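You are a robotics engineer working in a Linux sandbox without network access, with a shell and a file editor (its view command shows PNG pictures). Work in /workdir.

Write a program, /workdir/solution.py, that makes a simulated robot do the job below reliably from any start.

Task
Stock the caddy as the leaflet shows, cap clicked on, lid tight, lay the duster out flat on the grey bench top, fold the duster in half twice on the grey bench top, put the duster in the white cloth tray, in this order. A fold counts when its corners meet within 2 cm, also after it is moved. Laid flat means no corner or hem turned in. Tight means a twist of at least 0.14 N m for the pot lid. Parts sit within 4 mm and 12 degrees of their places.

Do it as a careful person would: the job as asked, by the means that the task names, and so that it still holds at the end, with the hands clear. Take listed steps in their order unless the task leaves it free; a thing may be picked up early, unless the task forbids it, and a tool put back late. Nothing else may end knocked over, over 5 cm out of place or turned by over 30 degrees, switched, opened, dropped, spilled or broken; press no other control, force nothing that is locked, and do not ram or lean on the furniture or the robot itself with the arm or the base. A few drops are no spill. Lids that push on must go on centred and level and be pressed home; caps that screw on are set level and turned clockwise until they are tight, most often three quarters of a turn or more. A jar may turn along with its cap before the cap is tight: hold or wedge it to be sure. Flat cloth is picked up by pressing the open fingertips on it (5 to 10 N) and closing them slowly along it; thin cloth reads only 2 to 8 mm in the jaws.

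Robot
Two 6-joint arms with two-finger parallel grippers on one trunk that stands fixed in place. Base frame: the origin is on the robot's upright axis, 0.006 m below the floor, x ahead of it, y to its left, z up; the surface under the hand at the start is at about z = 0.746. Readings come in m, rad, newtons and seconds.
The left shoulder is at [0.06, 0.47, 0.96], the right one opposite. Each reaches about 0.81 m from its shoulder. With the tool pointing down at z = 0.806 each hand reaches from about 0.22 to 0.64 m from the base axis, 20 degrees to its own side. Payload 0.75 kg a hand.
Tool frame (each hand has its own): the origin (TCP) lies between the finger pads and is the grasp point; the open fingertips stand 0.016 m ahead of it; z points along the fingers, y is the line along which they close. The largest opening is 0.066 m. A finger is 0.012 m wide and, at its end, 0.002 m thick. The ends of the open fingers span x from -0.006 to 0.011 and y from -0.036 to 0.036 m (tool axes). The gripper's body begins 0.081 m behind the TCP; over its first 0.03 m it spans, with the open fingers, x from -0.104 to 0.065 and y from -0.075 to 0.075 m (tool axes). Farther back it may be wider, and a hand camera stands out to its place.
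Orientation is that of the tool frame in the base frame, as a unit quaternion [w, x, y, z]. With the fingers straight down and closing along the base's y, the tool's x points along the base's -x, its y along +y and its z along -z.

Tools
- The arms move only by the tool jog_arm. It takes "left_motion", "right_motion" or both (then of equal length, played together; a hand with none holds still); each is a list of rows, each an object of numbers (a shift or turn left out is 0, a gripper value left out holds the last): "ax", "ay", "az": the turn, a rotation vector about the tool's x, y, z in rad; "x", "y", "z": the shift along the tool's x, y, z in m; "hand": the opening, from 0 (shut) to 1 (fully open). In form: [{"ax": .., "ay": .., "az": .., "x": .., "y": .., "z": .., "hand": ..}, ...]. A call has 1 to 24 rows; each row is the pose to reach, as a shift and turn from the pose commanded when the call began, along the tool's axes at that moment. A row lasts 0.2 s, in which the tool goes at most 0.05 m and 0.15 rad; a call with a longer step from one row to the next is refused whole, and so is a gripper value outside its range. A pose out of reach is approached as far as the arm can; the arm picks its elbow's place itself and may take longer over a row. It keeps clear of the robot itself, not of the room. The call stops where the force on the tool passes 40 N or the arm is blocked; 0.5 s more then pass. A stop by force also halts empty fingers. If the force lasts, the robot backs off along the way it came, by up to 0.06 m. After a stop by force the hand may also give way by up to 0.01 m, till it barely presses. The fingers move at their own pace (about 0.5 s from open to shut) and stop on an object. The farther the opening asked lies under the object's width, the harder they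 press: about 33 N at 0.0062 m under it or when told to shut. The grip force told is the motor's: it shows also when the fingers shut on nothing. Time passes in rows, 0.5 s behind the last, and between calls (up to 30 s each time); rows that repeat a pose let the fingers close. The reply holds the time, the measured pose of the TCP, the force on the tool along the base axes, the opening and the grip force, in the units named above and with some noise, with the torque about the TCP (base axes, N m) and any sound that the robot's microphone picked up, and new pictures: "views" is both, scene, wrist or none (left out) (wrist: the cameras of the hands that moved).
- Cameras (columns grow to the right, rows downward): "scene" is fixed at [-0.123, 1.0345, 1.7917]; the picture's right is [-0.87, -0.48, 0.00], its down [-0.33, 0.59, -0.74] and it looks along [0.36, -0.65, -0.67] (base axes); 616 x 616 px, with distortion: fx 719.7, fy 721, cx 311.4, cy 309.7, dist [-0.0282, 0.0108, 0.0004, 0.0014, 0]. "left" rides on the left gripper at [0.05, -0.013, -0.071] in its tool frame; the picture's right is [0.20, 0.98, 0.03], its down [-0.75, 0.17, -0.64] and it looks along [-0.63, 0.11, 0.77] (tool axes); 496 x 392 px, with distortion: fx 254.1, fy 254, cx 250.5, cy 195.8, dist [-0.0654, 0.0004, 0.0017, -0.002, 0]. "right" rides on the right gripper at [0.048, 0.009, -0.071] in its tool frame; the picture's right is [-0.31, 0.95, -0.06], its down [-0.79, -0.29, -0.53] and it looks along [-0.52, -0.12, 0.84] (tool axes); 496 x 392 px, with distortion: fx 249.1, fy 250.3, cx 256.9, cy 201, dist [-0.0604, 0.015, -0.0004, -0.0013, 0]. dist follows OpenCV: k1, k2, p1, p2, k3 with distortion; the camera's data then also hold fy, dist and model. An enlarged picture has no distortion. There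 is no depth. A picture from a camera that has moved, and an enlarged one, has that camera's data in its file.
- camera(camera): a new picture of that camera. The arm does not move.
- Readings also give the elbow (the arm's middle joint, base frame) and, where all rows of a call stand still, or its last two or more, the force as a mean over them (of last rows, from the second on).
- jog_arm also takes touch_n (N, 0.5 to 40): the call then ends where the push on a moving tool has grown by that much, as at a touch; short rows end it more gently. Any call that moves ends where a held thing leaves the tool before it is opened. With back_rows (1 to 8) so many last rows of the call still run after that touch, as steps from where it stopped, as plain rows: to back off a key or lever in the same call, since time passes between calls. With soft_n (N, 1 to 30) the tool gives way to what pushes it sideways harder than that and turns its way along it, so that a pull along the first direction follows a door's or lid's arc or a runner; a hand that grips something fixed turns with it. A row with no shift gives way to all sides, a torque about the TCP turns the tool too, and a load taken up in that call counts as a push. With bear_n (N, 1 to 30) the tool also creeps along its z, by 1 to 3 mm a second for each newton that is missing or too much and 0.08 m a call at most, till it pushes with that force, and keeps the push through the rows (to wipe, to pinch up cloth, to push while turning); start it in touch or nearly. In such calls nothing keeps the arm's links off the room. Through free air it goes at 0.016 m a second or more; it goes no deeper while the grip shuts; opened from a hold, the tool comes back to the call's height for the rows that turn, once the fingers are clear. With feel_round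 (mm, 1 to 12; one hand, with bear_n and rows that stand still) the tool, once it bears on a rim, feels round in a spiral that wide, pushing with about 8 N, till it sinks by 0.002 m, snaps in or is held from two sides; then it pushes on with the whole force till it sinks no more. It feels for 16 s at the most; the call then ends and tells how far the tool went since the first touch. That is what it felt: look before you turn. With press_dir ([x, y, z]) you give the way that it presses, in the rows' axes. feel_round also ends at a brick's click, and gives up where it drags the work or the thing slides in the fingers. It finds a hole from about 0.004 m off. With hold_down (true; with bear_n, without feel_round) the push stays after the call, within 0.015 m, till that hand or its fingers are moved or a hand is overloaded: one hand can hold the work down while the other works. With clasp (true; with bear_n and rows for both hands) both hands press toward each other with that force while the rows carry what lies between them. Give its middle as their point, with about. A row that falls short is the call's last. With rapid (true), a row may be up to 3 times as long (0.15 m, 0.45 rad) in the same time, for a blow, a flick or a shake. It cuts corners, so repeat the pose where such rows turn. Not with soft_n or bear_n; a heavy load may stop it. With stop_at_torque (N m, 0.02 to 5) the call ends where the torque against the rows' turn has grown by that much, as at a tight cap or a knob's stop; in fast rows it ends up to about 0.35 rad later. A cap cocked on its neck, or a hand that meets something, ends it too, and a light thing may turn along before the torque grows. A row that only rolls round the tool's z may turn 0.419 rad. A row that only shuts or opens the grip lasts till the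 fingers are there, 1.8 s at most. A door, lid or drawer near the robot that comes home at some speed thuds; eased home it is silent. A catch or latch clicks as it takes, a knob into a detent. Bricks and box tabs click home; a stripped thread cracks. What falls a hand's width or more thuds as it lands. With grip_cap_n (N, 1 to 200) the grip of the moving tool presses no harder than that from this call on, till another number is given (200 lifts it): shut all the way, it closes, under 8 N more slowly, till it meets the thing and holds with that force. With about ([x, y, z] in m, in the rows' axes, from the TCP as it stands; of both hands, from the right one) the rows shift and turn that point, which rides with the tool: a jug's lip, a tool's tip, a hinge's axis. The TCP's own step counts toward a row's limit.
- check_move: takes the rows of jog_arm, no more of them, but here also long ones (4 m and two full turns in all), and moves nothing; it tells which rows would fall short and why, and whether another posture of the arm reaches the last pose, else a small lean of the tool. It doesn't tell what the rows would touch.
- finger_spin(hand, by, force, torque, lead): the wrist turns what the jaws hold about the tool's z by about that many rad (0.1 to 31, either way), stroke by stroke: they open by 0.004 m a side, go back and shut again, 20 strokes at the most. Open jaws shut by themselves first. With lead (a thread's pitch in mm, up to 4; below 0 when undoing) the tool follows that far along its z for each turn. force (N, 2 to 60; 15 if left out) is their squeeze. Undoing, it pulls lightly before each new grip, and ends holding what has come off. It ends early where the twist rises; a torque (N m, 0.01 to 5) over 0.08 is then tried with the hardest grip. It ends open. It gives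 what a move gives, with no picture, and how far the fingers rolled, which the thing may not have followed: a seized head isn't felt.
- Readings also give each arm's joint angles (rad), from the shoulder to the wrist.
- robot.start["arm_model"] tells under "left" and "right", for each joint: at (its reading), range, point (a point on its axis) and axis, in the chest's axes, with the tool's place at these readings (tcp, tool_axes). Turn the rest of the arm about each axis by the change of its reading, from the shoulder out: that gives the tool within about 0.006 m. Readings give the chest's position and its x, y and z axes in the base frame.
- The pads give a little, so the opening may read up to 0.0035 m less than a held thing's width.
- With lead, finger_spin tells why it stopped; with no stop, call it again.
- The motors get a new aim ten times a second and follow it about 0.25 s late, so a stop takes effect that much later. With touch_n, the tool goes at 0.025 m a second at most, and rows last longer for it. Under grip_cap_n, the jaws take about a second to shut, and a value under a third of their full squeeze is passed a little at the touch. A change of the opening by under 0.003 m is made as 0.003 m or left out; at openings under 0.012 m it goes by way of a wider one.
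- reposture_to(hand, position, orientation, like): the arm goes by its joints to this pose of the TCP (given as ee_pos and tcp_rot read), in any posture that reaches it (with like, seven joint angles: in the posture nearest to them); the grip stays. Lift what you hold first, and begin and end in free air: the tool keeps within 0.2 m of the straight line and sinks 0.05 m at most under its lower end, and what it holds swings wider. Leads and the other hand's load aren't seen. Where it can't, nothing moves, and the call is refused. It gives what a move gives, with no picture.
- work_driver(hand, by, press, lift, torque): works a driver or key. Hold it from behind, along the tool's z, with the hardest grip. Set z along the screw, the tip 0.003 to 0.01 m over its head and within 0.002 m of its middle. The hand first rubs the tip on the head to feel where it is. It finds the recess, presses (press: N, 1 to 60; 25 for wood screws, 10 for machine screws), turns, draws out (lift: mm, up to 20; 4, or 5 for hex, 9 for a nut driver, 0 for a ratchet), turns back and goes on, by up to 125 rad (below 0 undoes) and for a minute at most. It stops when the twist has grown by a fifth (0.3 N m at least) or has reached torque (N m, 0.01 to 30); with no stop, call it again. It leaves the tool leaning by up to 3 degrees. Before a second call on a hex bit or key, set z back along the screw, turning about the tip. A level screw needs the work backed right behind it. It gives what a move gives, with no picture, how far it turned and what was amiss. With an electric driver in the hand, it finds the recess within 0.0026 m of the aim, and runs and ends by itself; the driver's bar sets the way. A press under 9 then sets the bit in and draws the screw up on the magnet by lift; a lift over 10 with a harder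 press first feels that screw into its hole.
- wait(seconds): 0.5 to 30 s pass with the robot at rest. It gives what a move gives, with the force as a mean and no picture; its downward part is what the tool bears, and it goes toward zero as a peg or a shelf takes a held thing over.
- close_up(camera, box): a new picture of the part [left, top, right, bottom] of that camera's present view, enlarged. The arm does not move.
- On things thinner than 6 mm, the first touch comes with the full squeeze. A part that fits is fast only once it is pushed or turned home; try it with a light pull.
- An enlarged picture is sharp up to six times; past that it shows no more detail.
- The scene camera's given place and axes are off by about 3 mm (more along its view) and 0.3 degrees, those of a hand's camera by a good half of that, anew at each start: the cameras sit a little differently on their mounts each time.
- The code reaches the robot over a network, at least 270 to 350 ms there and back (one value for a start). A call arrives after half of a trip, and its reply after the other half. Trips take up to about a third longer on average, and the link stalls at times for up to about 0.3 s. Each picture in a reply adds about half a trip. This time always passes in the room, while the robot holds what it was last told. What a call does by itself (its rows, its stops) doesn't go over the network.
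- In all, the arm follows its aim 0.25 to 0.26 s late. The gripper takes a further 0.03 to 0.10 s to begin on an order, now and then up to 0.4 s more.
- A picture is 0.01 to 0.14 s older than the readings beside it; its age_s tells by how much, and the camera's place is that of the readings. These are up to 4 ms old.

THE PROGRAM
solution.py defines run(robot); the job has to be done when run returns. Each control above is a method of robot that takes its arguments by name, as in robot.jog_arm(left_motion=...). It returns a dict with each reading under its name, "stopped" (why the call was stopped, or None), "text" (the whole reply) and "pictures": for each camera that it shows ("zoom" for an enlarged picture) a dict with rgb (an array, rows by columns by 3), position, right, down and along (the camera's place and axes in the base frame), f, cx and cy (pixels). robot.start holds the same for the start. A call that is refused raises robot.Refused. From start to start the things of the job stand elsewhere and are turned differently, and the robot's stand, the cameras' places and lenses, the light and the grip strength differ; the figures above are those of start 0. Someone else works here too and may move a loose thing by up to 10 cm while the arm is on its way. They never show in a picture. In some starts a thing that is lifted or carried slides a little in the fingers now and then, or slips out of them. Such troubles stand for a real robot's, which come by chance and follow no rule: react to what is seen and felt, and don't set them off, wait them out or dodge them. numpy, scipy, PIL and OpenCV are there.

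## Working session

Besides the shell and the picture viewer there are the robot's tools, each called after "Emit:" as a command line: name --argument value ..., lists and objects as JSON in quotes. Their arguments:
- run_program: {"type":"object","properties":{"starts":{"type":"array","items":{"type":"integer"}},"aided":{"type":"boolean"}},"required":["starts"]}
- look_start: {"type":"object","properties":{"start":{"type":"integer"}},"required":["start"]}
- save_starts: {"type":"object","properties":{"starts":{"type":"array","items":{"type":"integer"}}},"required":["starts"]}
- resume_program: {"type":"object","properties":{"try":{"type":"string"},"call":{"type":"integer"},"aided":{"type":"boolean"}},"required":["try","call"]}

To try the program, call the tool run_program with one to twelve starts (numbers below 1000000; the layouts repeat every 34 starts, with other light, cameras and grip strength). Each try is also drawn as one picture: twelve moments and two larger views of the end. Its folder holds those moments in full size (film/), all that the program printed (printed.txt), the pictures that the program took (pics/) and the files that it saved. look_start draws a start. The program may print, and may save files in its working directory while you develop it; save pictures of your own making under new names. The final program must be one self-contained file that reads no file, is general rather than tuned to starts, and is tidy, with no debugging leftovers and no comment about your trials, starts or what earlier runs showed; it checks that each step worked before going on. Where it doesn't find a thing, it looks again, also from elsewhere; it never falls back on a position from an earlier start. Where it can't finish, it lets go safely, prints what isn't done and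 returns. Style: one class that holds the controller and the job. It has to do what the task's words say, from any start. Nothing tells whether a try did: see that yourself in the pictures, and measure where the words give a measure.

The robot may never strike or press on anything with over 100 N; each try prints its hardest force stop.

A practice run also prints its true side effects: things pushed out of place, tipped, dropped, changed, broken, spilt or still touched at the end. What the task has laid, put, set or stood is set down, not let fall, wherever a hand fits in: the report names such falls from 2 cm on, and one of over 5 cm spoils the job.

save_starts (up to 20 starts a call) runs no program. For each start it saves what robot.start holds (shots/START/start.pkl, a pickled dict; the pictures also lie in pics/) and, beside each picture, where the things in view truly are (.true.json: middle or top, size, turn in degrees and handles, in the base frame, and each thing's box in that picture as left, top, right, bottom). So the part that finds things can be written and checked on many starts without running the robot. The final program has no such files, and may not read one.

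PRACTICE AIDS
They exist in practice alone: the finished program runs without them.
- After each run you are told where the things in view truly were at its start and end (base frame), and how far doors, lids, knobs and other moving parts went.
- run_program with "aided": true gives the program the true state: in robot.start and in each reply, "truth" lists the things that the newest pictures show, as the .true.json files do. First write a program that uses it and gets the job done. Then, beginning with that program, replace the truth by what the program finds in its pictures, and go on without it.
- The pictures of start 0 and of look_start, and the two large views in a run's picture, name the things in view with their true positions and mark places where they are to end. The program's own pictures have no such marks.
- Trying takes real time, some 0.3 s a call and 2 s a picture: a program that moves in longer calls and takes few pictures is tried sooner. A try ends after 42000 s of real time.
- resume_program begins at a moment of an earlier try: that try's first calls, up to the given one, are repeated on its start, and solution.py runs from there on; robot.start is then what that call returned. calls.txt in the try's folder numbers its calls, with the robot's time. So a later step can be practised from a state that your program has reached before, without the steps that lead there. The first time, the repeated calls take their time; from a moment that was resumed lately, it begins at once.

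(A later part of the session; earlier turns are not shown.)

```bash
cd /workdir && cat src/10_head.py src/30_control.py
```

```text
"""Stock the mould care caddy, then spread, fold and put away the duster.

All lengths are in metres and all poses are 4 x 4 matrices.  The work frame is
the base frame as the scene camera sees it; both arms are calibrated into it by
looking at the caddy, whose shape is known.
"""
import functools
import itertools

import cv2
import numpy as np
from scipy import ndimage
from scipy.optimize import least_squares

EX, EY, UP = np.eye(3)
HANDS = ("left", "right")
OTHER = {"left": "right", "right": "left"}

# The arms.  The left one counts its three rolling joints the other way round.
SENSE = {"left": -1.0, "right": 1.0}
SHOULDER = {"left": np.array([0.06, 0.47, 0.96]), "right": np.array([0.06, -0.47, 0.96])}
UPPER_ARM, FOREARM, HAND_LENGTH, ELBOW_SET = 0.30586, 0.3, 0.19975, 0.19595
JOINTS = [0, 1, 3, 4, 5, 6]
JOINT_LOW = np.array([-2.2, -1.2, 0.5, -2.85, 0.22, -2.85])
JOINT_HIGH = np.array([2.2, 1.14, 2.72, 2.85, 2.0, 2.85])
JOINT_SPARE = np.array([0.5, 0.075, 0.15, 0.18, 0.15, 0.18])
FRICTION_LAG = np.array([0.0025, 0.012, 0.0075, 0.005, 0.004, 0.0035])
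GRAVITY_LAG = np.array([0.0, 0.01, 0.008, 0.0, 0.003, 0.0])
STIFFNESS = np.array([150.0, 265.0, 227.0, 78.0, 37.0, 10.0])
PLATFORM_EDGE, PLATFORM_TOP = 0.172, 0.885
OPENING = 0.066
TIP = 0.016
TIPS = np.array([0.003, 0.0, TIP])
PADS = np.array([0.003, 0.0, 0.01])

# The things.  Each has its origin in the middle of its foot and z along its axis.
BENCH_HEIGHT = 0.74
BENCH_SIZE = (1.18, 0.68)
TRAY_SIZE = (0.24, 0.19, 0.025)
DUSTER_SIZE = np.array([0.265, 0.355, 0.0])
REST_SIZE = (0.08, 0.13, 0.012)
REST_PLATE, REST_RAIL, RAIL_AT = (0.08, 0.13, 0.004), (0.008, 0.13, 0.012), 0.028
LEAFLET_WIDTH = 0.42
LEAFLET_RISE = np.array([0.0, 0.146, 0.267])
CADDY_SIZE = (0.19, 0.096, 0.03)
BOXES = {"caddy": CADDY_SIZE, "tray": TRAY_SIZE, "rest": REST_SIZE, "duster": (0.19, 0.19, 0.055)}
HOLES = {"pot": (0.058, 0.018, 0.023), "oil": (-0.005, 0.018, 0.01485),
         "can": (-0.064, 0.018, 0.01835), "stone": (0.058, -0.031, 0.00935),
         "rod": (-0.005, -0.031, 0.00785), "brush": (-0.064, -0.031, 0.00835)}
RADIUS = {"can": 0.0175, "oil": 0.014, "pot": 0.022, "cap": 0.0175, "lid": 0.0235,
          "brush": 0.007, "rod": 0.006, "stone": 0.006}
HEIGHT = {"can": 0.101, "oil": 0.1, "pot": 0.052, "cap": 0.027, "lid": 0.0125,
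          "brush": 0.112, "rod": 0.11, "stone": 0.1}
GRIP_AT = {"can": 0.064, "oil": 0.046, "pot": 0.037, "cap": 0.014, "lid": 0.009,
           "brush": 0.072, "rod": 0.086, "stone": 0.078}
LOW_GRIP_AT = {"brush": 0.038, "rod": 0.048, "stone": 0.042}
# The parts in the leaflet's order: their hole, and the heights of their foot when it
# is home, when it meets the rim and when it is clear of what it goes into or onto.
SEATS = {"can": ("can", 0.007, 0.03, 0.03), "oil": ("oil", 0.007, 0.03, 0.03),
         "pot": ("pot", 0.007, 0.03, 0.03), "cap": ("can", 0.087, 0.094, 0.108),
         "lid": ("pot", 0.0535, 0.059, 0.059), "brush": ("brush", 0.007, 0.03, 0.03),
         "rod": ("rod", 0.007, 0.03, 0.03), "stone": ("stone", 0.007, 0.03, 0.03)}
STANDING = ("leaflet", "duster", "tray", "rest", "lid", "cap", "can", "oil", "pot")
LEANS = (0.0, 0.2, -0.2, 0.35, -0.4, 0.5, 0.65, 0.8, 0.95)
# Coloured bands: radius, from, to, colour, whether the lower and the upper face have it too.
BANDS = {"can": [(0.0176, 0.025, 0.074, "green", False, False), (0.005, 0.101, 0.101, "any", False, True)],
         "oil": [(0.014, 0.001, 0.058, "orange", True, True)],
         "pot": [(0.017, 0.052, 0.052, "yellow", False, True)],
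         "cap": [(0.0175, 0.0, 0.0265, "green", True, True)],
         "lid": [(0.0235, 0.0, 0.012, "red", True, True)]}
# The bars: number of sides, length of the sided part, its colour.
BARS = {"brush": (8, 0.08, "red"), "rod": (6, 0.11, "brass"), "stone": (4, 0.1, "slate")}
BRISTLES = [(0.0062, 0.086, 0.112, "brass", False, True)]
# Colours after white balance: hue and its tolerance in degrees, least saturation.
HUES = {"blue": (216, 26, 0.28), "green": (136, 32, 0.2), "red": (1, 22, 0.33),
        "orange": (28, 19, 0.38), "yellow": (42, 21, 0.3), "wood": (34, 24, 0.2), "brass": (42, 21, 0.56),
        "cloth": (38, 30, 0.3)}
LOOK_ALIKES = (("can", "cap"), ("oil", "pot", "rest", "rod"), ("pot", "duster"), ("lid", "brush"))


# ---------------------------------------------------------------- geometry

def unit(v):
    v = np.asarray(v, float)
    return v / (np.linalg.norm(v, axis=-1, keepdims=True) + 1e-12)


def length(v):
    return np.linalg.norm(v, axis=-1)


def flat(v):
    return np.asarray(v) * [1.0, 1.0, 0.0]


def bearing(v):
    return np.arctan2(v[1], v[0])


def heading(angle):
    return np.stack([np.cos(angle), np.sin(angle), np.zeros_like(angle, float)], -1)


def wrap(angle):
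    return (angle + np.pi) % (2 * np.pi) - np.pi


def ramp(value, start, end):
    return np.clip((value - start) / (end - start), 0.0, 1.0)


def turn(vector):
    return cv2.Rodrigues(np.array(vector, float))[0]


def turn_vector(rotation):
    axis = (rotation - rotation.T)[[2, 0, 1], [1, 2, 0]] / 2
    cosine = (np.trace(rotation) - 1) / 2
    if cosine < -0.9:
        return cv2.Rodrigues(np.array(rotation))[0].ravel()
    return unit(axis) * np.arctan2(length(axis), cosine) if length(axis) > 1e-4 else axis


def about_z(angle):
    c, s = np.cos(angle), np.sin(angle)
    return np.array([[c, -s, 0.0], [s, c, 0.0], [0.0, 0.0, 1.0]])


def about_y(angle):
    c, s = np.cos(angle), np.sin(angle)
    return np.array([[c, 0.0, s], [0.0, 1.0, 0.0], [-s, 0.0, c]])


def swing(start, end):
    """The shortest rotation that takes one direction to another."""
    axis = np.cross(unit(start), unit(end))
    return turn(unit(axis) * np.arctan2(length(axis), unit(start) @ unit(end)))


def pose(rotation, place):
    result = np.eye(4)
    result[:3, :3], result[:3, 3] = rotation, place
    return result


def inverse(frame):
    return pose(frame[:3, :3].T, -frame[:3, 3] @ frame[:3, :3])


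def carry(frame, points):
    return np.asarray(points) @ frame[:3, :3].T + frame[:3, 3]


def shifted(frame, by):
    return pose(frame[:3, :3], frame[:3, 3] + by)


def hinge(rotation, pivot):
    return pose(rotation, pivot - rotation @ pivot)


def nudge(six):
    return pose(turn(six[:3]), six[3:6])


def six_of(frame):
    return np.r_[turn_vector(frame[:3, :3]), frame[:3, 3]]


def between(start, end, part):
    return start @ nudge(part * six_of(inverse(start) @ end))


def pointing_down(yaw, lean=0.0, toward=None):
    """A tool orientation: the camera faces along yaw, the fingers lean toward a bearing."""
    side = np.cross(heading(yaw if toward is None else toward), UP)
    return turn(lean * side) @ about_z(yaw) @ np.diag([-1.0, 1.0, -1.0])


def box_corners(size):
    """The corners of a box that stands on the origin, the upper four first, clockwise."""
    signs = [(1, 1), (1, -1), (-1, -1), (-1, 1)]
    return np.array([[x / 2, y / 2, z] for z in (1, 0) for x, y in signs]) * size


def segment_gap(points, start, end):
    along = end - start
    part = np.clip(((points - start) * along).sum(-1) / ((along ** 2).sum(-1) + 1e-12), 0, 1)
    return length(points - start - part[..., None] * along)


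def arm_frames(hand, q):
    """The elbow's place and the tool's pose at these joint angles."""
    sense = SENSE[hand]
    waist = about_z(sense * q[0])
    forearm = waist @ about_y(q[1] + q[2])
    tool = forearm @ about_z(sense * q[3]) @ about_y(q[4]) @ about_z(sense * q[5])
    elbow = SHOULDER[hand] + UPPER_ARM * waist @ about_y(q[1] + ELBOW_SET)[:, 2]
    return elbow, pose(tool, elbow + FOREARM * forearm[:, 2] + HAND_LENGTH * tool[:, 2])


def forward(hand, q):
    return arm_frames(hand, q)[1]


def backward(hand, tool):
    """Joint angles for a tool pose, elbow up; out of reach the arm comes out straight."""
    sense = SENSE[hand]
    wrist = tool[:3, 3] - HAND_LENGTH * tool[:3, 2] - SHOULDER[hand]
    cosine = (wrist @ wrist - UPPER_ARM ** 2 - FOREARM ** 2) / (2 * UPPER_ARM * FOREARM)
    bend = np.arccos(min(max(cosine, -1.0), 1.0))
    rise = (np.arctan2(np.hypot(wrist[0], wrist[1]), wrist[2])
            - np.arctan2(FOREARM * np.sin(bend), UPPER_ARM + FOREARM * np.cos(bend)))
    rest = (about_z(bearing(wrist)) @ about_y(rise + bend)).T @ tool[:3, :3]
    return np.array([sense * bearing(wrist), rise - ELBOW_SET, bend + ELBOW_SET,
                     sense * bearing(rest[:, 2]), np.arccos(min(max(rest[2, 2], -1.0), 1.0)),
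                     sense * np.arctan2(rest[2, 1], -rest[2, 0])])


def joint_rates(hand, q, point=(0.0, 0.0, 0.0)):
    """How the tool turns, and a point that rides with it moves, with each joint."""
    here = forward(hand, q)
    moved = [forward(hand, q + 1e-5 * step) for step in np.eye(6)]
    return np.array([np.r_[turn_vector(tool[:3, :3] @ here[:3, :3].T), carry(tool, point) - carry(here, point)]
                     for tool in moved]).T / 1e-5


def joint_room(q):
    """How far a posture stays inside the range that the arm works well in."""
    return min((q - JOINT_LOW).min(), (JOINT_HIGH - q).min())


@functools.lru_cache(maxsize=None)
def hand_points(width):
    """Points on the hand's surface, in tool axes, at this opening."""
    sections = np.array([(-0.06, -0.026, 0.027, 0.007, 0.028), (-0.04, -0.026, 0.027, 0.007, 0.026),
                         (-0.02, -0.017, 0.016, 0.004, 0.019), (-0.003, -0.009, 0.012, 0.0, 0.01),
                         (0.007, -0.005, 0.01, 0.0, 0.005), (TIP, 0.0, 0.007, 0.0, 0.002)])
    half = []
    for z in np.arange(TIP, -0.06, -0.0065):
        back, front, inner, outer = (np.interp(z, sections[:, 0], column) for column in sections.T[1:])
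        half += [(x, width / 2 + outer, z) for x in np.linspace(back, front, int((front - back) / 0.008) + 2)]
        half += [(x, width / 2 + y, z) for x in (back, front) for y in (inner, (inner + outer) / 2)]
    half += itertools.product((-0.022, 0.0, 0.022), (0.0, 0.025, 0.05, 0.076), (-0.073, -0.098))
    half += itertools.product((0.045, 0.064), (0.0, 0.027), (-0.072, -0.09))
    half += [(x, y, z) for y in (0.0, 0.025) for x, z in
             [(-0.04, -0.086), (-0.07, -0.112), (-0.09, -0.103), (-0.106, -0.096), (-0.116, -0.118),
              (-0.075, -0.137), (-0.035, -0.17), (0.03, -0.17)]]
    return np.vstack([half, np.array(half) * [1, -1, 1]])


def grip_of(along, lean, ahead=0.0):
    """The pose in the tool's frame of a thing that is held so far from its foot, at this lean."""
    rotation = about_y(lean) @ np.diag([-1.0, 1.0, -1.0])
    return pose(rotation, PADS + ahead * UP - along * rotation[:, 2])


def body_points(name):
    """Points on the surface of a round thing."""
    ring = RADIUS[name] * heading(np.arange(8) * np.pi / 4)
    return np.vstack([ring + part * HEIGHT[name] * UP for part in (0.0, 0.25, 0.5, 0.75, 1.0)])


def distance_to(name, frame, points):
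    """How far points are from a thing; below zero inside it."""
    x, y, z = carry(inverse(frame), points).T
    if name in RADIUS:
        radius = RADIUS[name] + 0.001 * (name in BARS)
        if name == "oil":
            radius = np.interp(z, (0.06, 0.072, 0.081, 0.084), (radius, 0.009, 0.009, 0.005))
        gaps = [np.hypot(x, y) - radius, z - HEIGHT[name], -z]
    elif name == "leaflet":
        slope = unit(LEAFLET_RISE)
        gaps = [np.abs(x) - LEAFLET_WIDTH / 2, z * slope[1] - y * slope[2] - 0.005, z - LEAFLET_RISE[2]]
    else:
        size = BOXES[name]
        gaps = [np.abs(x) - size[0] / 2, np.abs(y) - size[1] / 2, z - size[2]]
        if name == "rest":
            gaps[2] = np.clip(np.abs(np.abs(x) - RAIL_AT) - REST_RAIL[0] / 2, gaps[2], z - REST_PLATE[2])
    return np.linalg.norm(np.maximum(gaps, 0), axis=0) + np.minimum(np.max(gaps, 0), 0)

class Job:
    """The controller of both arms and the job that they do."""

    def __init__(self, robot):
        self.robot = robot
        self.now = dict(robot.start)
        pictures = robot.start["pictures"]
        self.wide = dict(pictures)
        self.grey = {kind: np.full(3, 155.0) for kind in itertools.product(pictures, (False, True))}
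        self.scene_frame = camera_pose(pictures["scene"])
        self.q = {hand: self.read_joints(hand) for hand in HANDS}
        self.aim = {hand: self.q[hand] - GRAVITY_LAG for hand in HANDS}
        self.going = {hand: np.zeros(6) for hand in HANDS}
        self.sag = {hand: GRAVITY_LAG for hand in HANDS}
        self.stand = {hand: np.eye(4) for hand in HANDS}
        self.zero = {hand: np.zeros(6) for hand in HANDS}
        self.mount = {hand: inverse(self.tool(hand)) @ camera_pose(pictures[hand]) for hand in HANDS}
        self.told_mount = dict(self.mount)
        self.level = BENCH_HEIGHT
        self.bench = None
        self.place = {}
        self.seated = []
        self.held = {hand: None for hand in HANDS}
        self.lost = {}
        self.mishaps = 0
        self.lid_turn = 0.0
        self.stocker = "left"
        self.site = None

    # ------------------------------------------------------------ readings

    def call(self, control, **arguments):
        reply = getattr(self.robot, control)(**arguments)
        self.now.update(reply)
        for hand in HANDS:
            if hand + "_ee_pos" in reply:
                self.q[hand] = self.read_joints(hand)
        return reply

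    def read_joints(self, hand):
        """The joint readings, sharpened by the tool's position, which is told more finely."""
        q = np.array(self.now[hand + "_joint angles"])[JOINTS]
        rates = joint_rates(hand, q)[3:]
        miss = np.array(self.now[hand + "_ee_pos"]) - forward(hand, q)[:3, 3]
        return q + rates.T @ np.linalg.solve(rates @ rates.T + 0.1 * np.eye(3), miss)

    @staticmethod
    def sharpen(hand, q, tool):
        """The joint readings near q that give this reading of the tool's pose."""
        weights = np.repeat([0.3, 1.0], 3)
        here = inverse(forward(hand, q))
        rates = np.array([six_of(here @ forward(hand, q + 1e-5 * step)) for step in np.eye(6)]) * weights / 1e-5
        return q + np.linalg.solve(rates @ rates.T + 1e-4 * np.eye(6), rates @ (six_of(here @ tool) * weights))

    def tool(self, hand, q=None):
        """Where the tool truly is, now or at these joint readings."""
        return self.stand[hand] @ forward(hand, (self.q[hand] if q is None else q) + self.zero[hand])

    def posture(self, hand, tool):
        """The joint readings at which the tool truly has this pose."""
        return backward(hand, inverse(self.stand[hand]) @ tool) - self.zero[hand]

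    def width(self, hand):
        return self.now[hand + "_grip_width"]

    def force(self, hand):
        return np.array(self.now[hand + "_wrist_force"])

    # ------------------------------------------------------------ motion

    def lead(self, hand, path):
        """Aims that run ahead of a joint path by what gravity and friction will hold each joint back."""
        anchor, aims = self.q[hand], []
        for q in path:
            moved = ((q - anchor) * self.going[hand] > 0) | (np.abs(q - anchor) > 0.35 * FRICTION_LAG)
            self.going[hand] = np.where(moved, np.sign(q - anchor), self.going[hand])
            anchor = np.where(moved, q, anchor)
            aims.append(q - self.sag[hand] + self.going[hand] * FRICTION_LAG)
        return np.array(aims)

    def strain(self, hand, q, force):
        """How far the aims must lie beyond a posture for the fingers to push straight down."""
        return -force * joint_rates(hand, q + self.zero[hand], PADS)[5] / STIFFNESS

    def play(self, aims, widths=None, **options):
        """Send joint aims for one or both arms as rows; gives the last reply."""
        aims = {hand: np.clip(path, JOINT_LOW - JOINT_SPARE, JOINT_HIGH + JOINT_SPARE) for hand, path in aims.items()}
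        count = max(len(path) for path in aims.values())
        frames = {hand: [forward(hand, q) for q in [self.aim[hand], *path] + [path[-1]] * (count - len(path))]
                  for hand, path in aims.items()}
        rows = {hand: [] for hand in aims}
        for i in range(count):
            steps = [six_of(inverse(path[i]) @ path[i + 1]) for path in frames.values()]
            pieces = int(max(max(length(step[:3]) / 0.148, length(step[3:]) / 0.049) for step in steps)) + 1
            for hand, path in frames.items():
                opening = (widths or {}).get(hand)
                opening = opening if opening is None else np.broadcast_to(opening, count)[i]
                rows[hand] += [(between(path[i], path[i + 1], (k + 1) / pieces), opening) for k in range(pieces)]
        origin = {hand: path[0] for hand, path in frames.items()}
        total = len(next(iter(rows.values())))
        for chunk in np.array_split(np.arange(total), -(-total // 24)):
            motions = {}
            for hand in aims:
                motions[hand + "_motion"] = [self.row(inverse(origin[hand]) @ rows[hand][i][0], rows[hand][i][1])
                                             for i in chunk]
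                origin[hand] = rows[hand][chunk[-1]][0]
            reply = self.call("jog_arm", **motions, **options)
            reply["whole"] = not reply["stopped"] and "out of reach" not in reply["text"]
            if not reply["whole"]:
                break
        for hand, path in aims.items():
            self.aim[hand] = np.array(path[-1])
            if not reply["whole"]:
                self.aim[hand], self.sag[hand], self.going[hand] = self.q[hand], GRAVITY_LAG, np.zeros(6)
        return reply

    @staticmethod
    def row(step, opening=None):
        row = dict(zip(("ax", "ay", "az", "x", "y", "z"), map(float, six_of(step))))
        if opening is not None:
            row["hand"] = float(np.clip(opening / OPENING, 0, 1))
        return row

    def follow(self, paths, widths=None, touching=False):
        """Move one or both arms along joint paths; in free air, learn how far they sag."""
        if any(q[1] > JOINT_HIGH[1] + 0.1 or q[2] < JOINT_LOW[2] - 0.2 for path in paths.values() for q in path):
            raise RuntimeError("a way leads out of reach")
        reply = self.play({hand: self.lead(hand, path) for hand, path in paths.items()}, widths)
        if reply["stopped"]:
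            raise RuntimeError(reply["stopped"])
        if reply["whole"] and not touching:
            for hand in paths:
                sag = self.q[hand] - self.aim[hand] + self.going[hand] * FRICTION_LAG
                self.sag[hand] = sag - 0.5 * np.clip(sag - self.sag[hand], -0.005, 0.005)
                if (np.abs(sag - GRAVITY_LAG) > 0.025 + 2 * GRAVITY_LAG).any():
                    self.note('RESYNC', hand, sag * 1000)  #D
                    self.aim[hand], self.sag[hand] = self.aim[hand] + sag - GRAVITY_LAG, GRAVITY_LAG

    @staticmethod
    def eased(rows):
        """The parts of a way that its rows reach, with a soft start and end."""
        steps = np.r_[0.5, np.ones(max(0, int(np.ceil(rows - 1.25)))), 0.55, 0.2]
        return np.cumsum(steps) / steps.sum()

    def joint_path(self, hand, start, end, step=0.045):
        frames = [forward(hand, q) for q in np.linspace(start, end, 7)]
        moves = np.array([six_of(inverse(a) @ b) for a, b in zip(frames, frames[1:])])
        rows = max(6 * length(moves[:, :3]).max() / 0.14, 6 * length(moves[:, 3:]).max() / step,
                   np.abs(end - start).max() / 0.25)
        return [start + part * (end - start) for part in self.eased(rows)]

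    def straight_path(self, hand, start, end, step=0.02):
        move = six_of(inverse(start) @ end)
        rows = max(length(move[:3]) / 0.12, length(move[3:]) / step)
        return [self.posture(hand, between(start, end, part)) for part in self.eased(rows)]

    def slide(self, hand, goal, step=0.02, width=None, touching=False):
        self.follow({hand: self.straight_path(hand, self.tool(hand), goal, step)}, {hand: width}, touching)

    def approach(self, hand, goal, gaps, way=-UP):
        """Near a pose by stages, so that the arm learns its lag without turning back."""
        for gap in gaps:
            self.slide(hand, shifted(goal, -gap * way), 0.012)
            miss = goal[:3, 3] - gap * way - self.tool(hand)[:3, 3]
            if length(miss) > 0.018 or (miss @ way > 0.005 and -self.force(hand) @ way > 8):
                raise RuntimeError("something is in the hand's way")

    def set_jaws(self, hand, width):
        return self.play({hand: [self.aim[hand]]}, {hand: width})

    def stir(self, hand, radius):
        """Swing the fingertips once round by the wrist alone."""
        tool = forward(hand, self.aim[hand])
        wrist = carry(tool, -HAND_LENGTH * UP)
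        swings = radius / (HAND_LENGTH + 0.03) * heading(np.arange(10) * 0.7 + 900 * radius)
        self.play({hand: [backward(hand, hinge(turn(way), wrist) @ tool) for way in swings] + [self.aim[hand]]})

    def push(self, hand, force):
        """Push straight down for a moment; gives what was heard."""
        aim, strain = self.aim[hand], self.strain(hand, self.q[hand], force)
        parts = np.r_[np.linspace(0, 1, int(force / 3) + 2)[1:], 1, 1, 0.5, 0]
        return self.play({hand: aim + np.outer(parts, strain)})["text"]
```

```bash
cd /workdir && cat src/35_plan.py src/40_look.py src/90_job.py; cat dev/harness.py; cat tmp/y2.py; cat build.py
```

```text
    # ------------------------------------------------------------ keeping clear

    def clearance(self, hand, q, width=OPENING, skip=(), load=None):
        """How near an arm and its load come to the robot's platform, the bench and the things on it."""
        tool = self.tool(hand, q)
        points = carry(tool, hand_points(width))
        told = np.vstack([points, carry(forward(hand, q), hand_points(width))])
        platform = np.maximum(told[:, 0] - PLATFORM_EDGE, told[:, 2] - PLATFORM_TOP).min()
        load = load or self.held[hand]
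        if load:
            points = np.vstack([points, carry(tool @ load[1], body_points(load[0]))])
            skip = (*skip, load[0])
        forearm = self.arm_spine(hand, q)[8:14]
        girth = np.r_[np.zeros(len(points)), np.full(len(forearm), 0.04)]
        points = np.vstack([points, forearm[:, :3]])
        gaps = [distance_to(name, frame, points) for name, frame in self.place.items() if name not in skip]
        if "bench" not in skip:
            gaps.append(points[:, 2] - self.level)
        return min((np.min(gaps, 0) - girth).min(), platform)

    def arm_gap(self, postures):
        left, right = (self.arm_spine(hand, postures[hand]) for hand in HANDS)
        return (length(left[:, None, :3] - right[:, :3]) - left[:, 3:] - right[:, 3]).min()

    def route(self, hand, goal):
        """A joint path to a posture: straight if that is clear, else by way of raised ones."""
        start = self.q[hand]
        wanted = min(0.04, 0.8 * self.clearance(hand, start), 0.8 * self.clearance(hand, goal))

        def raised(q, height, drawn):
            tool = self.tool(hand, q)
            back = unit(flat(SHOULDER[hand] - tool[:3, 3])) * drawn
            lifted = shifted(tool, max(0.0, self.level + height - tool[2, 3]) * UP + back)
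            return np.clip(self.posture(hand, lifted), JOINT_LOW, JOINT_HIGH)

        detours = [[]] + [[raised(start, height, 0.0), raised((start + goal) / 2, height, drawn),
                           raised(goal, height, 0.0)] for drawn in (0.0, 0.12) for height in (0.2, 0.28, 0.36)]
        options = []
        for detour in detours:
            stops = [start, *detour, goal]
            path = [q for a, b in zip(stops, stops[1:]) if np.abs(a - b).max() > 0.003
                    for q in self.joint_path(hand, a, b)] or [goal]
            options.append((min(self.clearance(hand, q) for q in path), path))
            if options[-1][0] >= wanted:
                break
        return max(options, key=lambda option: option[0])[1]

    def make_room(self, hand, postures, watch=None):
        """Take the other arm away if it is near these postures or hides the points to watch."""
        other = OTHER[hand]
        near = min(self.arm_gap({hand: q, other: self.q[other]}) for q in postures) < 0.04
        if near or (watch is not None and self.hidden(other, self.q[other], watch) > 0):
            spines = np.vstack([self.arm_spine(hand, q)[:, :3] for q in postures])
            self.follow({other: self.route(other, self.resting_posture(other, watch, spines))})

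    def travel(self, hand, goal, width=None):
        path = self.route(hand, goal)
        self.make_room(hand, path)
        self.follow({hand: path}, {hand: width})

    def park(self, points):
        """Take both arms out of the scene camera's way to some points."""
        goals = {hand: self.resting_posture(hand, points) for hand in HANDS}
        paths = {hand: self.route(hand, q) for hand, q in goals.items() if np.abs(q - self.q[hand]).max() > 0.05}
        if paths:
            self.follow(paths)

    def within_reach(self, hand, rotation, tips, level_jaws=False):
        """The pose with the fingertips at a place, leaned outward as far as the arm needs it."""
        tool = pose(rotation, tips - rotation @ TIPS)
        axis = np.cross(unit(flat(tips - SHOULDER[hand])), UP)
        if level_jaws:
            axis = rotation[:, 1] * np.sign(rotation[:, 1] @ axis)

        def strained(lean):
            q = self.posture(hand, hinge(turn(axis * lean), tips) @ tool)
            return q[1] > JOINT_HIGH[1] - 0.02 or q[2] < 0.68 or q[4] > 1.85

        lean = 0.0
        if strained(lean):
            for step in 0.6 * 0.5 ** np.arange(9):
                lean += step * strained(lean + step)
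        return hinge(turn(axis * lean), tips) @ tool
    # ------------------------------------------------------------ cameras

    def camera_frame(self, camera):
        return self.scene_frame if camera == "scene" else self.tool(camera) @ self.mount[camera]

    def wide_pixels(self, camera, points, frame=None):
        """Where points show in a camera's plain picture."""
        wide = self.wide[camera]
        seen = carry(inverse(self.camera_frame(camera) if frame is None else frame), points)
        slopes = np.clip(seen[:, :2] / np.maximum(seen[:, 2:], 1e-3), -1.5, 1.5)
        slopes *= 1 + wide.get("dist", [0.0])[0] * (slopes ** 2).sum(1, keepdims=True)
        return slopes * wide["f"] + [wide["cx"], wide["cy"]]

    def look(self, camera, points=None, margin=6):
        """A new view of a camera: all of it, or enlarged on some points."""
        if points is None:
            picture = self.call("camera", camera=camera)["pictures"][camera]
        else:
            size = np.array(self.wide[camera]["rgb"].shape[1::-1])
            pixels = np.clip(self.wide_pixels(camera, points), 0, size)
            half = np.clip(np.ptp(pixels, axis=0) / 2 + margin, size / 12, size / 2 - 1)
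            middle = np.clip((pixels.min(0) + pixels.max(0)) / 2, half, size - 1 - half)
            box = [int(value) for value in np.r_[middle - half, middle + half]]
            picture = self.call("close_up", camera=camera, box=box)["pictures"]["zoom"]
        grey = self.grey[camera, points is not None]
        if camera == "scene":
            return make_view(picture, self.scene_frame, grey)
        tool = camera_pose(picture) @ inverse(self.told_mount[camera])
        self.q[camera] = self.sharpen(camera, self.q[camera], tool)
        return make_view(picture, self.camera_frame(camera), grey)

    def balance(self, camera, centre):
        """Correct the white balance of a camera's plain and enlarged pictures by the bench round a place."""
        spots = level_grid(centre, 0.22, 0.008).reshape(-1, 3)
        for enlarged in (False, True):
            view = self.look(camera, spots if enlarged else None)
            colours = sample(view["image"], project(view, spots))
            value = colours.mean(1)
            plain = (value > 0.4) & (np.ptp(colours, axis=1) < 0.35 * value)
            if plain.sum() > 60:
                self.grey[camera, enlarged] *= np.percentile(colours[plain], 60, axis=0)

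    def gaze(self, hand):
        """The direction, in tool axes, in which the hand's camera sees past the fingers."""
        tips = unit(TIP * UP - self.mount[hand][:3, 3])
        return about_y(0.2) @ unit(tips * [1, 0, 1])

    def viewing_pose(self, hand, target, rotation, distance):
        return pose(rotation, target - rotation @ (self.gaze(hand) * distance + self.mount[hand][:3, 3]))

    def arm_spine(self, hand, q):
        """Points along an arm, with the radius that it has there."""
        elbow, tool = arm_frames(hand, q + self.zero[hand])
        wrist, body = carry(tool, [[0, 0, -HAND_LENGTH], [-0.02, 0, -0.1]])
        links = [(SHOULDER[hand] - 0.12 * UP, elbow, 0.06), (elbow, wrist, 0.055), (wrist, body, 0.09),
                 (body, tool[:3, 3], 0.045)]
        return np.vstack([np.c_[np.linspace(a, b, 7), np.full(7, radius)] for a, b, radius in links])

    def hidden(self, hand, q, points):
        """The share of some points that an arm would hide from the scene camera."""
        spine = self.arm_spine(hand, q)
        gaps = segment_gap(spine[:, None, :3], self.scene_frame[:3, 3], np.asarray(points)[None])
        return (gaps < spine[:, 3:]).any(0).mean()

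    def resting_posture(self, hand, points=None, away_from=None):
        """A raised posture near the present one that hides little and leaves room for the other arm."""
        options = []
        for inward, reach in itertools.product(np.arange(-1.75, 0.6, 0.25), (0.22, 0.34, 0.46)):
            way = SENSE[hand] * inward
            q = backward(hand, pose(pointing_down(way), SHOULDER[hand] + reach * heading(way) + 0.11 * UP))
            cost = 0.02 * np.abs(q - self.q[hand])[:3].sum()
            if points is not None:
                cost += self.hidden(hand, q, points)
            if away_from is not None:
                spine = self.arm_spine(hand, q)
                cost += 20 * max(0.0, 0.2 - (length(spine[:, None, :3] - away_from).min(1) - spine[:, 3]).min())
            options.append((cost, q))
        return min(options, key=lambda option: option[0])[1]

    # ------------------------------------------------------------ calibration

    def caddy_corners(self, frame=None, margin=0.0):
        frame = self.place["caddy"] if frame is None else frame
        return carry(frame, box_corners(np.array(CADDY_SIZE) + [2 * margin, 2 * margin, 0]))

    @staticmethod
    def caddy_fits(view, frame, share, least=0.1):
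        """Whether the share of the caddy's outline that was found is most of what shows of it."""
        points = carry(frame, np.vstack([edge[0] for edge in caddy_outline(None)]))
        blue = cv2.dilate(tint(view, "blue"), np.ones((5, 5)))
        return share > max(least, 0.6 * (sample(blue, project(view, points)) > 0.4).mean())

    def search_caddy(self):
        """The caddy's pose as the scene camera sees it, with the fit's information, or None."""
        view = self.look("scene")
        grid = level_grid(np.array([0.45, 0.0, self.level + CADDY_SIZE[2]]), 0.9, 0.004)[:, 90:-90]
        chart = sample(np.minimum(tint(view, "blue"), 1), project(view, grid))
        tried, found = [], []
        for _, top in match_pattern(chart, grid, caddy_pattern, 0.125, np.arange(72) * np.pi / 36):
            guess = shifted(top, -CADDY_SIZE[2] * UP)
            if any(np.abs(self.caddy_corners(guess) - corners).max() < 0.05 for corners in tried):
                continue
            tried.append(self.caddy_corners(guess))
            view = self.look("scene", self.caddy_corners(guess, 0.015))
            frame, shares, information = align_caddy(view, guess)
            self.note('search_caddy', shares, self.caddy_fits(view, frame, shares[0]), frame[:3, 3])  #D
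            if shares[0] > 0.55 - 0.04 * len(self.seated) and self.caddy_fits(view, frame, shares[0]) and frame[2, 2] > 0.98:
                found.append((shares[0], frame, information))
            if len(tried) == 4 or shares[0] > 0.8:
                break
        return max(found, key=lambda entry: entry[0])[1:] if found else None

    def move_caddy(self, frame):
        self.place["caddy"] = pose(about_z(bearing(frame[:, 0])), flat(frame[:3, 3]) + self.level * UP)
        for name in self.seated:
            self.place[name] = self.seat(name)

    def refind_caddy(self):
        """Look for the caddy again; gives how far it has moved."""
        before = self.caddy_corners()
        for margin in (0.08, 0.02, 0.16):
            self.park(np.vstack([before, self.caddy_corners(margin=margin)]))
            found = self.search_caddy()
            if found:
                self.move_caddy(found[0])
                view = self.look("scene", self.caddy_corners(margin=0.015))
                self.move_caddy(fit_pose([view], caddy_outline, self.place["caddy"], [0, 0, 0.05, 0.01, 0.01, 0],
                                         (0.008, 0.004, 0.002, 0.001))[0])
                return length(self.caddy_corners() - before).max()
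        raise RuntimeError("the caddy was not found")

    def find_caddy(self):
        """Find the caddy, and level the scene camera and take the bench's height by it."""
        middle = np.array([0.45, 0.1, self.level])
        area = level_grid(middle, 0.5, 0.05)[:, 6:-5].reshape(-1, 3)
        for points in (area, area[area[:, 1] > 0.2], area[area[:, 1] < 0.2]):
            self.park(points)
            self.balance("scene", middle)
            found = self.search_caddy()
            if found:
                break
        else:
            raise RuntimeError("the caddy was not found")
        seen, information = inverse(self.scene_frame) @ found[0], found[1]
        told = camera_pose(self.wide["scene"])
        root = np.linalg.cholesky(information).T

        def unpack(x):
            return told @ nudge(x[:6]), pose(about_z(bearing(found[0][:, 0]) + x[6]), found[0][:3, 3] + x[7:])

        def misfit(x):
            camera, caddy = unpack(x)
            return np.r_[root @ six_of(inverse(camera @ seen) @ caddy), x[:3] / 0.004, x[3:6] / 0.003]

        self.scene_frame, self.place["caddy"] = unpack(least_squares(misfit, np.zeros(10), x_scale=0.003).x)
        self.level = self.place["caddy"][2, 3]
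        self.stocker = self.nearer_hand(self.place["caddy"][:3, 3])

    def find_bench(self):
        view = self.look("scene")
        grid = level_grid(np.array([0.55, 0.0, self.level]), 1.1, 0.01)
        pixels = project(view, grid)
        pale = np.maximum(tint(view, "grey"), ramp(view["hsv"][..., 2], 0.7, 0.9)).astype(np.float32)
        chart = (sample(pale, pixels) - 0.5) * in_picture(view, pixels, 6)
        allowed = (np.abs(grid[..., 0] - 0.55) < 0.25) & (np.abs(grid[..., 1]) < 0.6)
        self.bench = match_pattern(chart, grid, bench_pattern, 0.75, np.arange(-2.5, -0.6, 0.025), allowed)[0][1]

    def bench_margin(self, spots):
        """How far places lie inside the bench's edges."""
        x, y, _ = np.moveaxis(carry(inverse(self.bench), spots), -1, 0)
        return np.minimum(-outside_box(x, y, BENCH_SIZE) - 0.01, spots[..., 0] - PLATFORM_EDGE - 0.04)

    def calibration_postures(self, hand, count):
        """Raised postures, as unlike each other as can be, from which the hand sees the caddy."""
        random = np.random.default_rng(0)
        target = carry(self.place["caddy"], CADDY_SIZE[2] * UP)
        way, far = bearing(target - SHOULDER[hand]), length(flat(target - SHOULDER[hand]))
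        blocker = self.arm_spine(OTHER[hand], self.q[OTHER[hand]])
        options = []
        for _ in range(2500):
            rotation = pointing_down(way + random.uniform(-1.7, 1.7), random.uniform(0, 1.2),
                                     way + random.uniform(-2.2, 2.2))
            tool = self.viewing_pose(hand, target, rotation, random.uniform(0.3, max(0.5, far - 0.2)))
            q = self.posture(hand, tool)
            eye = carry(tool, self.mount[hand][:3, 3])
            if (joint_room(q) > 0.12 and abs(q[3]) < 1.3 and abs(q[5]) < 1.9 and unit(eye - target)[2] > 0.42
                    and self.clearance(hand, q) > 0.07 and tool[2, 3] > self.level + 0.21
                    and (segment_gap(blocker[:, :3], eye, target) > blocker[:, 3] + 0.05).all()):
                options.append(q)
        if len(options) < count:
            return []
        options = np.array(options)
        spread = options * [2.0, 2.0, 1.5, 1.0, 1.5, 0.8]
        chosen = [length(options - self.q[hand]).argmin()]
        while len(chosen) < count:
            chosen.append(length(spread[:, None] - spread[chosen]).min(1).argmax())
        tour = [chosen.pop(0)]
        while chosen:
            tour.append(chosen.pop(np.abs(options[chosen] - options[tour[-1]]).max(1).argmin()))
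        return options[tour]

    def calibrate(self, hand):
        """Find how an arm stands, where its joints' zeros lie and how its camera sits."""
        mount, sightings = self.told_mount[hand], []
        spread = np.array([0.005, 0.005, 0.02, 0.008, 0.008, 0.004, 0.008, 0.008, 0.05, 0.04, 0.05,
                           0.002, 0.002, 0.002, 0.0015, 0.0015, 0.002])

        def adopt(x):
            x = x * spread
            self.stand[hand] = shifted(hinge(turn(x[:3]), SHOULDER[hand]), x[3:6])
            self.zero[hand], self.mount[hand] = np.r_[0.0, x[6:11]], mount @ nudge(x[11:])

        def misfit(x):
            adopt(x)
            return np.concatenate([root @ six_of(inverse(self.tool(hand, q) @ self.mount[hand] @ seen) @ caddy)
                                   for q, seen, root, caddy in sightings] + [x])

        x = np.zeros(len(spread))
        adopt(x)
        for q in self.calibration_postures(hand, 7):
            self.travel(hand, q)
            if len(sightings) < 2:
                self.balance(hand, self.place["caddy"][:3, 3] - 0.1 * EX)
            view = self.look(hand, self.caddy_corners(), 14 if len(sightings) > 1 else 34)
            frame, shares, information = align_caddy(view, self.place["caddy"])
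            self.note('calib', hand, shares, (frame - self.place["caddy"])[:3, 3] * 1000)  #D
            if shares[0] > 0.55:
                doubt = np.linalg.inv(information) + np.diag([5e-4] * 3 + [2e-4] * 3) ** 2
                sightings.append((self.q[hand], inverse(view["frame"]) @ frame,
                                  np.linalg.cholesky(np.linalg.inv(doubt)).T, self.place["caddy"]))
                x = least_squares(misfit, x, loss="soft_l1", f_scale=3.0, max_nfev=12).x
                adopt(x)
        self.note('calibrated', hand, len(sightings), np.degrees(self.zero[hand]), x, np.abs(misfit(x)[:-17]).max(initial=0))  #D
        return len(sightings) >= 4

    # ------------------------------------------------------------ the job

    def recover(self):
        """After a mishap: note what the hands have lost, and raise them."""
        self.call("wait", seconds=1.0)
        for hand in HANDS:
            if self.held[hand] and not self.holds(hand, self.held[hand][0]):
                self.lost[self.held[hand][0]] = flat(self.load_pose(hand)[:3, 3]) + self.level * UP
                self.held[hand] = None
            if not self.held[hand]:
                self.set_jaws(hand, self.width(hand) + 0.012)
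            tool = self.tool(hand)
            tips = carry(tool, TIPS)
            if tips[2] < self.level + 0.15:
                self.slide(hand, self.within_reach(hand, tool[:3, :3], flat(tips) + (self.level + 0.17) * UP))
        if "caddy" in self.lost:
            self.refind_caddy()
            del self.lost["caddy"]

    def achieve(self, step, *arguments, tries=8):
        """Do a step, again if something goes wrong."""
        for self.mishaps in range(tries):
            try:
                if self.mishaps:
                    self.recover()
                return step(*arguments)
            except (RuntimeError, self.robot.Refused) as error:
                self.note('FAILED', step.__name__, arguments, error)  #D
                trouble = error
        raise RuntimeError(trouble)

    def prepare(self):
        """Find the things and calibrate the arms."""
        self.find_caddy()
        self.find_bench()
        self.survey(STANDING, self.bench[:3, 3], 1)
        for hand in (OTHER[self.stocker], self.stocker):
            self.travel(OTHER[hand], self.resting_posture(OTHER[hand], away_from=self.caddy_corners() + 0.2 * UP))
            if not self.calibrate(hand):
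                raise RuntimeError(f"the {hand} hand's camera doesn't see the caddy")
        if self.refind_caddy() > 0.004:
            raise RuntimeError("the caddy was moved")
        missing = [name for name in STANDING if name not in self.place]
        if missing:
            self.survey(missing, self.place["caddy"][:3, 3] / 2 + self.bench[:3, 3] / 2 - 0.1 * EX, 8)

    def locate(self, name):
        """Find a thing whose place is not known."""
        near = self.lost.get(name, self.bench[:3, 3])
        if name in BARS:
            if name not in self.lost and "rest" not in self.place:
                self.locate("rest")
            near = self.lost.pop(name, None)
            self.find_bars([bar for bar in BARS if bar not in self.seated],
                           self.place["rest"][:3, 3] if near is None else near)
        else:
            self.survey([name], near)
        if name not in self.place:
            raise RuntimeError(f"the {name} was not found")

    def stock(self, name):
        hand, helper = self.stocker, OTHER[self.stocker]
        for _ in range(8):
            if name in self.seated:
                return self.check_seat(hand, name)
            if self.held[hand]:
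                self.fit_in(hand)
            elif self.held[helper]:
                (self.hand_over if name in BARS else self.put_aside)(helper)
            elif name in self.place:
                (self.fetch_bar if name in BARS else self.fetch)(name)
            else:
                self.locate(name)
        raise RuntimeError(f"the {name} is not in its place")
import pickle, time, os, traceback
np.set_printoptions(suppress=True, linewidth=220, precision=2)
TRUE = dict(caddy='care caddy', can='spray can', pot='grease pot', oil='oil bottle', brush='wire brush', rod='brass rod', stone='polishing stone', cap='can cap', lid='pot lid', duster='duster', tray='white cloth tray', rest='tool rest', bench='grey bench top', leaflet='leaflet')
class Dev(Job):
    def __init__(self, robot, state=None):
        self.log = []; self.n = 0; self.truth = {t['name']: t for t in robot.start.get('truth', [])}; self.t0 = time.time()
        if state is None: Job.__init__(self, robot)
        else:
            self.__dict__.update(pickle.load(open(state, 'rb'))); self.robot = robot; self.now.update(robot.start); self.__dict__.setdefault('going', {h: np.zeros(6) for h in HANDS}); self.__dict__.setdefault('lost', {}); self.stocker = 'left'; self.__dict__.setdefault('mishaps', 0); self.__dict__.setdefault('lid_turn', 0); self.__dict__.setdefault('caddy_home', self.place['caddy']); self.grey = {(c, z): self.grey.get((c, z), self.grey.get(c)).copy() for c in self.wide for z in (False, True)}
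    def call(self, control, **k):
        t = time.time(); aim = {h: self.aim[h].copy() for h in HANDS}
        r = Job.call(self, control, **k); self.n += 1
        self.truth.update({t['name']: t for t in r.get('truth', [])})
        e = dict(n=self.n, control=control, args=k, reply={a: b for a, b in r.items() if a != 'pictures'}, real=time.time() - t, aim=aim, tool={h: self.tool(h) for h in HANDS}, q=dict(self.q))
        if 'camera' in k: e['frame'] = self.camera_frame(k['camera']); e['grey'] = self.grey[k['camera'], control == 'close_up'].copy()
        self.log.append(e)
        extra = [l for l in r['text'].split('\n') if not l.startswith(('time', 'left_', 'right_', 'chest', 'left joints', 'right joints', 'stops so far', 'stopped in')) and 'stops so far' not in l and 'of its own' not in l and l.strip() not in ('', 'taken')]
        if extra or r['stopped']: self.note('   >>', control, r['stopped'], '|', ' / '.join(extra))
        return r
    def note(self, *a):
        with open('notes.txt', 'a') as f: print(f"[{self.n} {self.now.get('time')}]", *[round(float(x), 4) if isinstance(x, (float, np.floating)) else x for x in a], file=f)
    def mark(self, name):
        d = {k: v for k, v in self.__dict__.items() if k not in ('robot', 'log', 't0')}; d['now'] = {k: v for k, v in self.now.items() if k != 'pictures'}
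        pickle.dump(d, open(f'state_{self.n}_{name}.pkl', 'wb')); self.note('MARK', name, 'real', round(time.time() - self.t0), 'cpu', round(time.process_time()))
    def true(self, name):
        t = self.truth.get(TRUE[name]) or self.truth.get('cloth tray' if name == 'tray' else '')
        return t
    def adopt_truth(self, names=('can','pot','oil','cap','lid','tray','rest','leaflet')):
        c = self.true('caddy'); self.off = self.place['caddy'][:3, 3] - (np.array(c['centre']) - [0, 0, .015])
        for n in names:
            t = self.truth.get('cloth tray') if n == 'tray' else self.true(n)
            if t is None: continue
            p = np.array(t['centre']) + self.off; p[2] = self.level; R = about_z(np.radians(t.get('yaw', 0)))
            if n == 'leaflet': p = p - R @ [0, .085, 0]
            self.place[n] = pose(R, p)
    def to_true(self):
        c = self.caddy0; return pose(about_z(np.radians(c[0]['yaw'])), np.array(c[0]['centre']) - [0, 0, .015]) @ inverse(c[1])
    def miss(self, name, frame):
        if not hasattr(self, 'caddy0'): self.caddy0 = (self.true('caddy'), self.place['caddy'])
        t = self.truth.get('cloth tray') if name == 'tray' else self.true(name)
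        if not t or not self.caddy0[0]: return ''
        c = np.array(t['centre']); mine = carry(self.to_true(), self.extent(name, frame).mean(0))
        return 'vs truth', ((mine - c) * 1000).round(1).tolist(), t.get('yaw'), t.get('tilt')
    def draw(self, view, outline, frame, tag):
        im = (view['image'] * 150).clip(0, 255).astype(np.uint8)[..., ::-1].copy()
        for o, f in zip(*((outline, frame) if isinstance(outline, list) else ([outline], [frame]))):
            for e in o(carry(inverse(f), view['eye'])):
                for p in project(view, carry(f, e[0])): cv2.circle(im, tuple(int(v) for v in np.clip(p, -9, 9999) + .5), 1, (255, 0, 255), -1)
        cv2.imwrite(f'fit_{self.n:03d}_{len(os.listdir(".")):03d}_{tag}.jpg', im)
    def cloth_note(self, view, rim, tag='cloth'):
        d = self.true('duster'); c = np.r_[(rim.min(0) + rim.max(0))[:2] / 2, self.level]; H = .26; cell = .0013
        g = level_grid(c, H, cell)[::-1, ::-1].transpose(1, 0, 2); im = (sample(view['image'], project(view, g)) * 150).clip(0, 255).astype(np.uint8)[..., ::-1].copy()
        P = lambda p: (int((H - p[1] + c[1]) / cell + .5), int((H - p[0] + c[0]) / cell + .5))
        for p in rim[::4]: im[min(P(p)[1], len(im) - 1), min(P(p)[0], len(im) - 1)] = (255, 0, 255)
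        for t, b, a, s in rim_corners(rim): cv2.putText(im, f'{s:.1f}', P(t - .012 * (a + b)), 0, .35, (255, 255, 255))
        box = rim_box(rim); own = []
        if d:
            own = carry(inverse(self.to_true()), np.array(d['own_corners']))
            for i, p in enumerate(own): cv2.circle(im, P(p), 2, (255, 0, 0), -1); cv2.putText(im, str(i), P(p), 0, .4, (255, 0, 0))
            own = ((own - self.level * UP) * 1000).round().astype(int).tolist()
        cv2.putText(im, f'{os.getcwd()[-11:]} {self.n} {d and d.get("lies_open")}', (3, 14), 0, .45, (255, 255, 255))
        cv2.imwrite(f'fit_{self.n:03d}_{tag}.jpg', im)
        self.note(tag, 'area', round(ring_area(rim) / .0972, 3), 'sides', (length(np.roll(box, -1, 0) - box) * 1000).round(), 'dent', round(1000 * length(even_ring(box)[:, None] - rim).min(1).max()), '|', d and (d.get('lies_open'), round(1000 * (d['top_z'] - self.caddy0[0]['centre'][2] + .015))), own, d and {k: v for k, v in d.items() if k not in ('name', 'centre', 'corners', 'own_corners', 'top_z', 'lies_open', 'box')} or '')
    def done(self): pickle.dump(self.log, open('log.pkl', 'wb'))
def find_state(robot):
    import glob
    if not robot.start.get('time'): return None
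    best = []
    for f in glob.glob('/workdir/runs/*/state_*.pkl'):
        if not any(k in f for k in globals().get('MARKS', ('stocked',))): continue
        now = pickle.load(open(f, 'rb'))['now']
        best.append((abs(now['time'] - robot.start['time']) * .002 + sum(length(np.array(now[h + '_ee_pos']) - robot.start[h + '_ee_pos']) for h in HANDS), -os.path.getmtime(f), f))
    open('notes.txt', 'a').write(f'STATE {min(best)}\n')
    return min(best)[2]
def run(robot):
    job = Dev(robot, globals().get('STATE') or find_state(robot))
    try: experiment(job)
    except Exception: job.note(traceback.format_exc()); print(traceback.format_exc()[-600:])
    finally: job.done()
def experiment(j):
    if not j.seated:
        j.achieve(j.prepare,tries=3);j.mark('cal')
        for n in SEATS:
            j.achieve(j.stock,n,tries=6)
            if n=='lid': j.achieve(j.tighten_lid,tries=2);j.mark('tight')
        j.park(j.caddy_corners());j.mark('stocked')
    j.achieve(j.find_tray,tries=2);j.achieve(j.clear_site,tries=2);j.mark('site')
    rim=j.achieve(j.spread_duster,tries=2)
    j.iron(rim);j.mark('flat')
    j.fold_lengthwise();j.mark('fold1');j.fold_across();j.mark('fold2');j.put_away();j.mark('end')
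"""Join the source parts into solution.py; with an experiment file, add the development harness."""
import sys,glob,re
parts=''.join(open(f).read() for f in sorted(glob.glob('/workdir/src/[0-9]*.py')))
if len(sys.argv)>1:
    text=parts+'\n'+open('/workdir/dev/harness.py').read()
    open('/workdir/dev/lib.py','w').write(text)
    if sys.argv[1]!='-': open('/workdir/solution.py','w').write(text+'\n'+open(sys.argv[1]).read())
else:
    open('/workdir/solution.py','w').write(''.join(l for l in parts.splitlines(True) if not l.rstrip().endswith('#D')))
```

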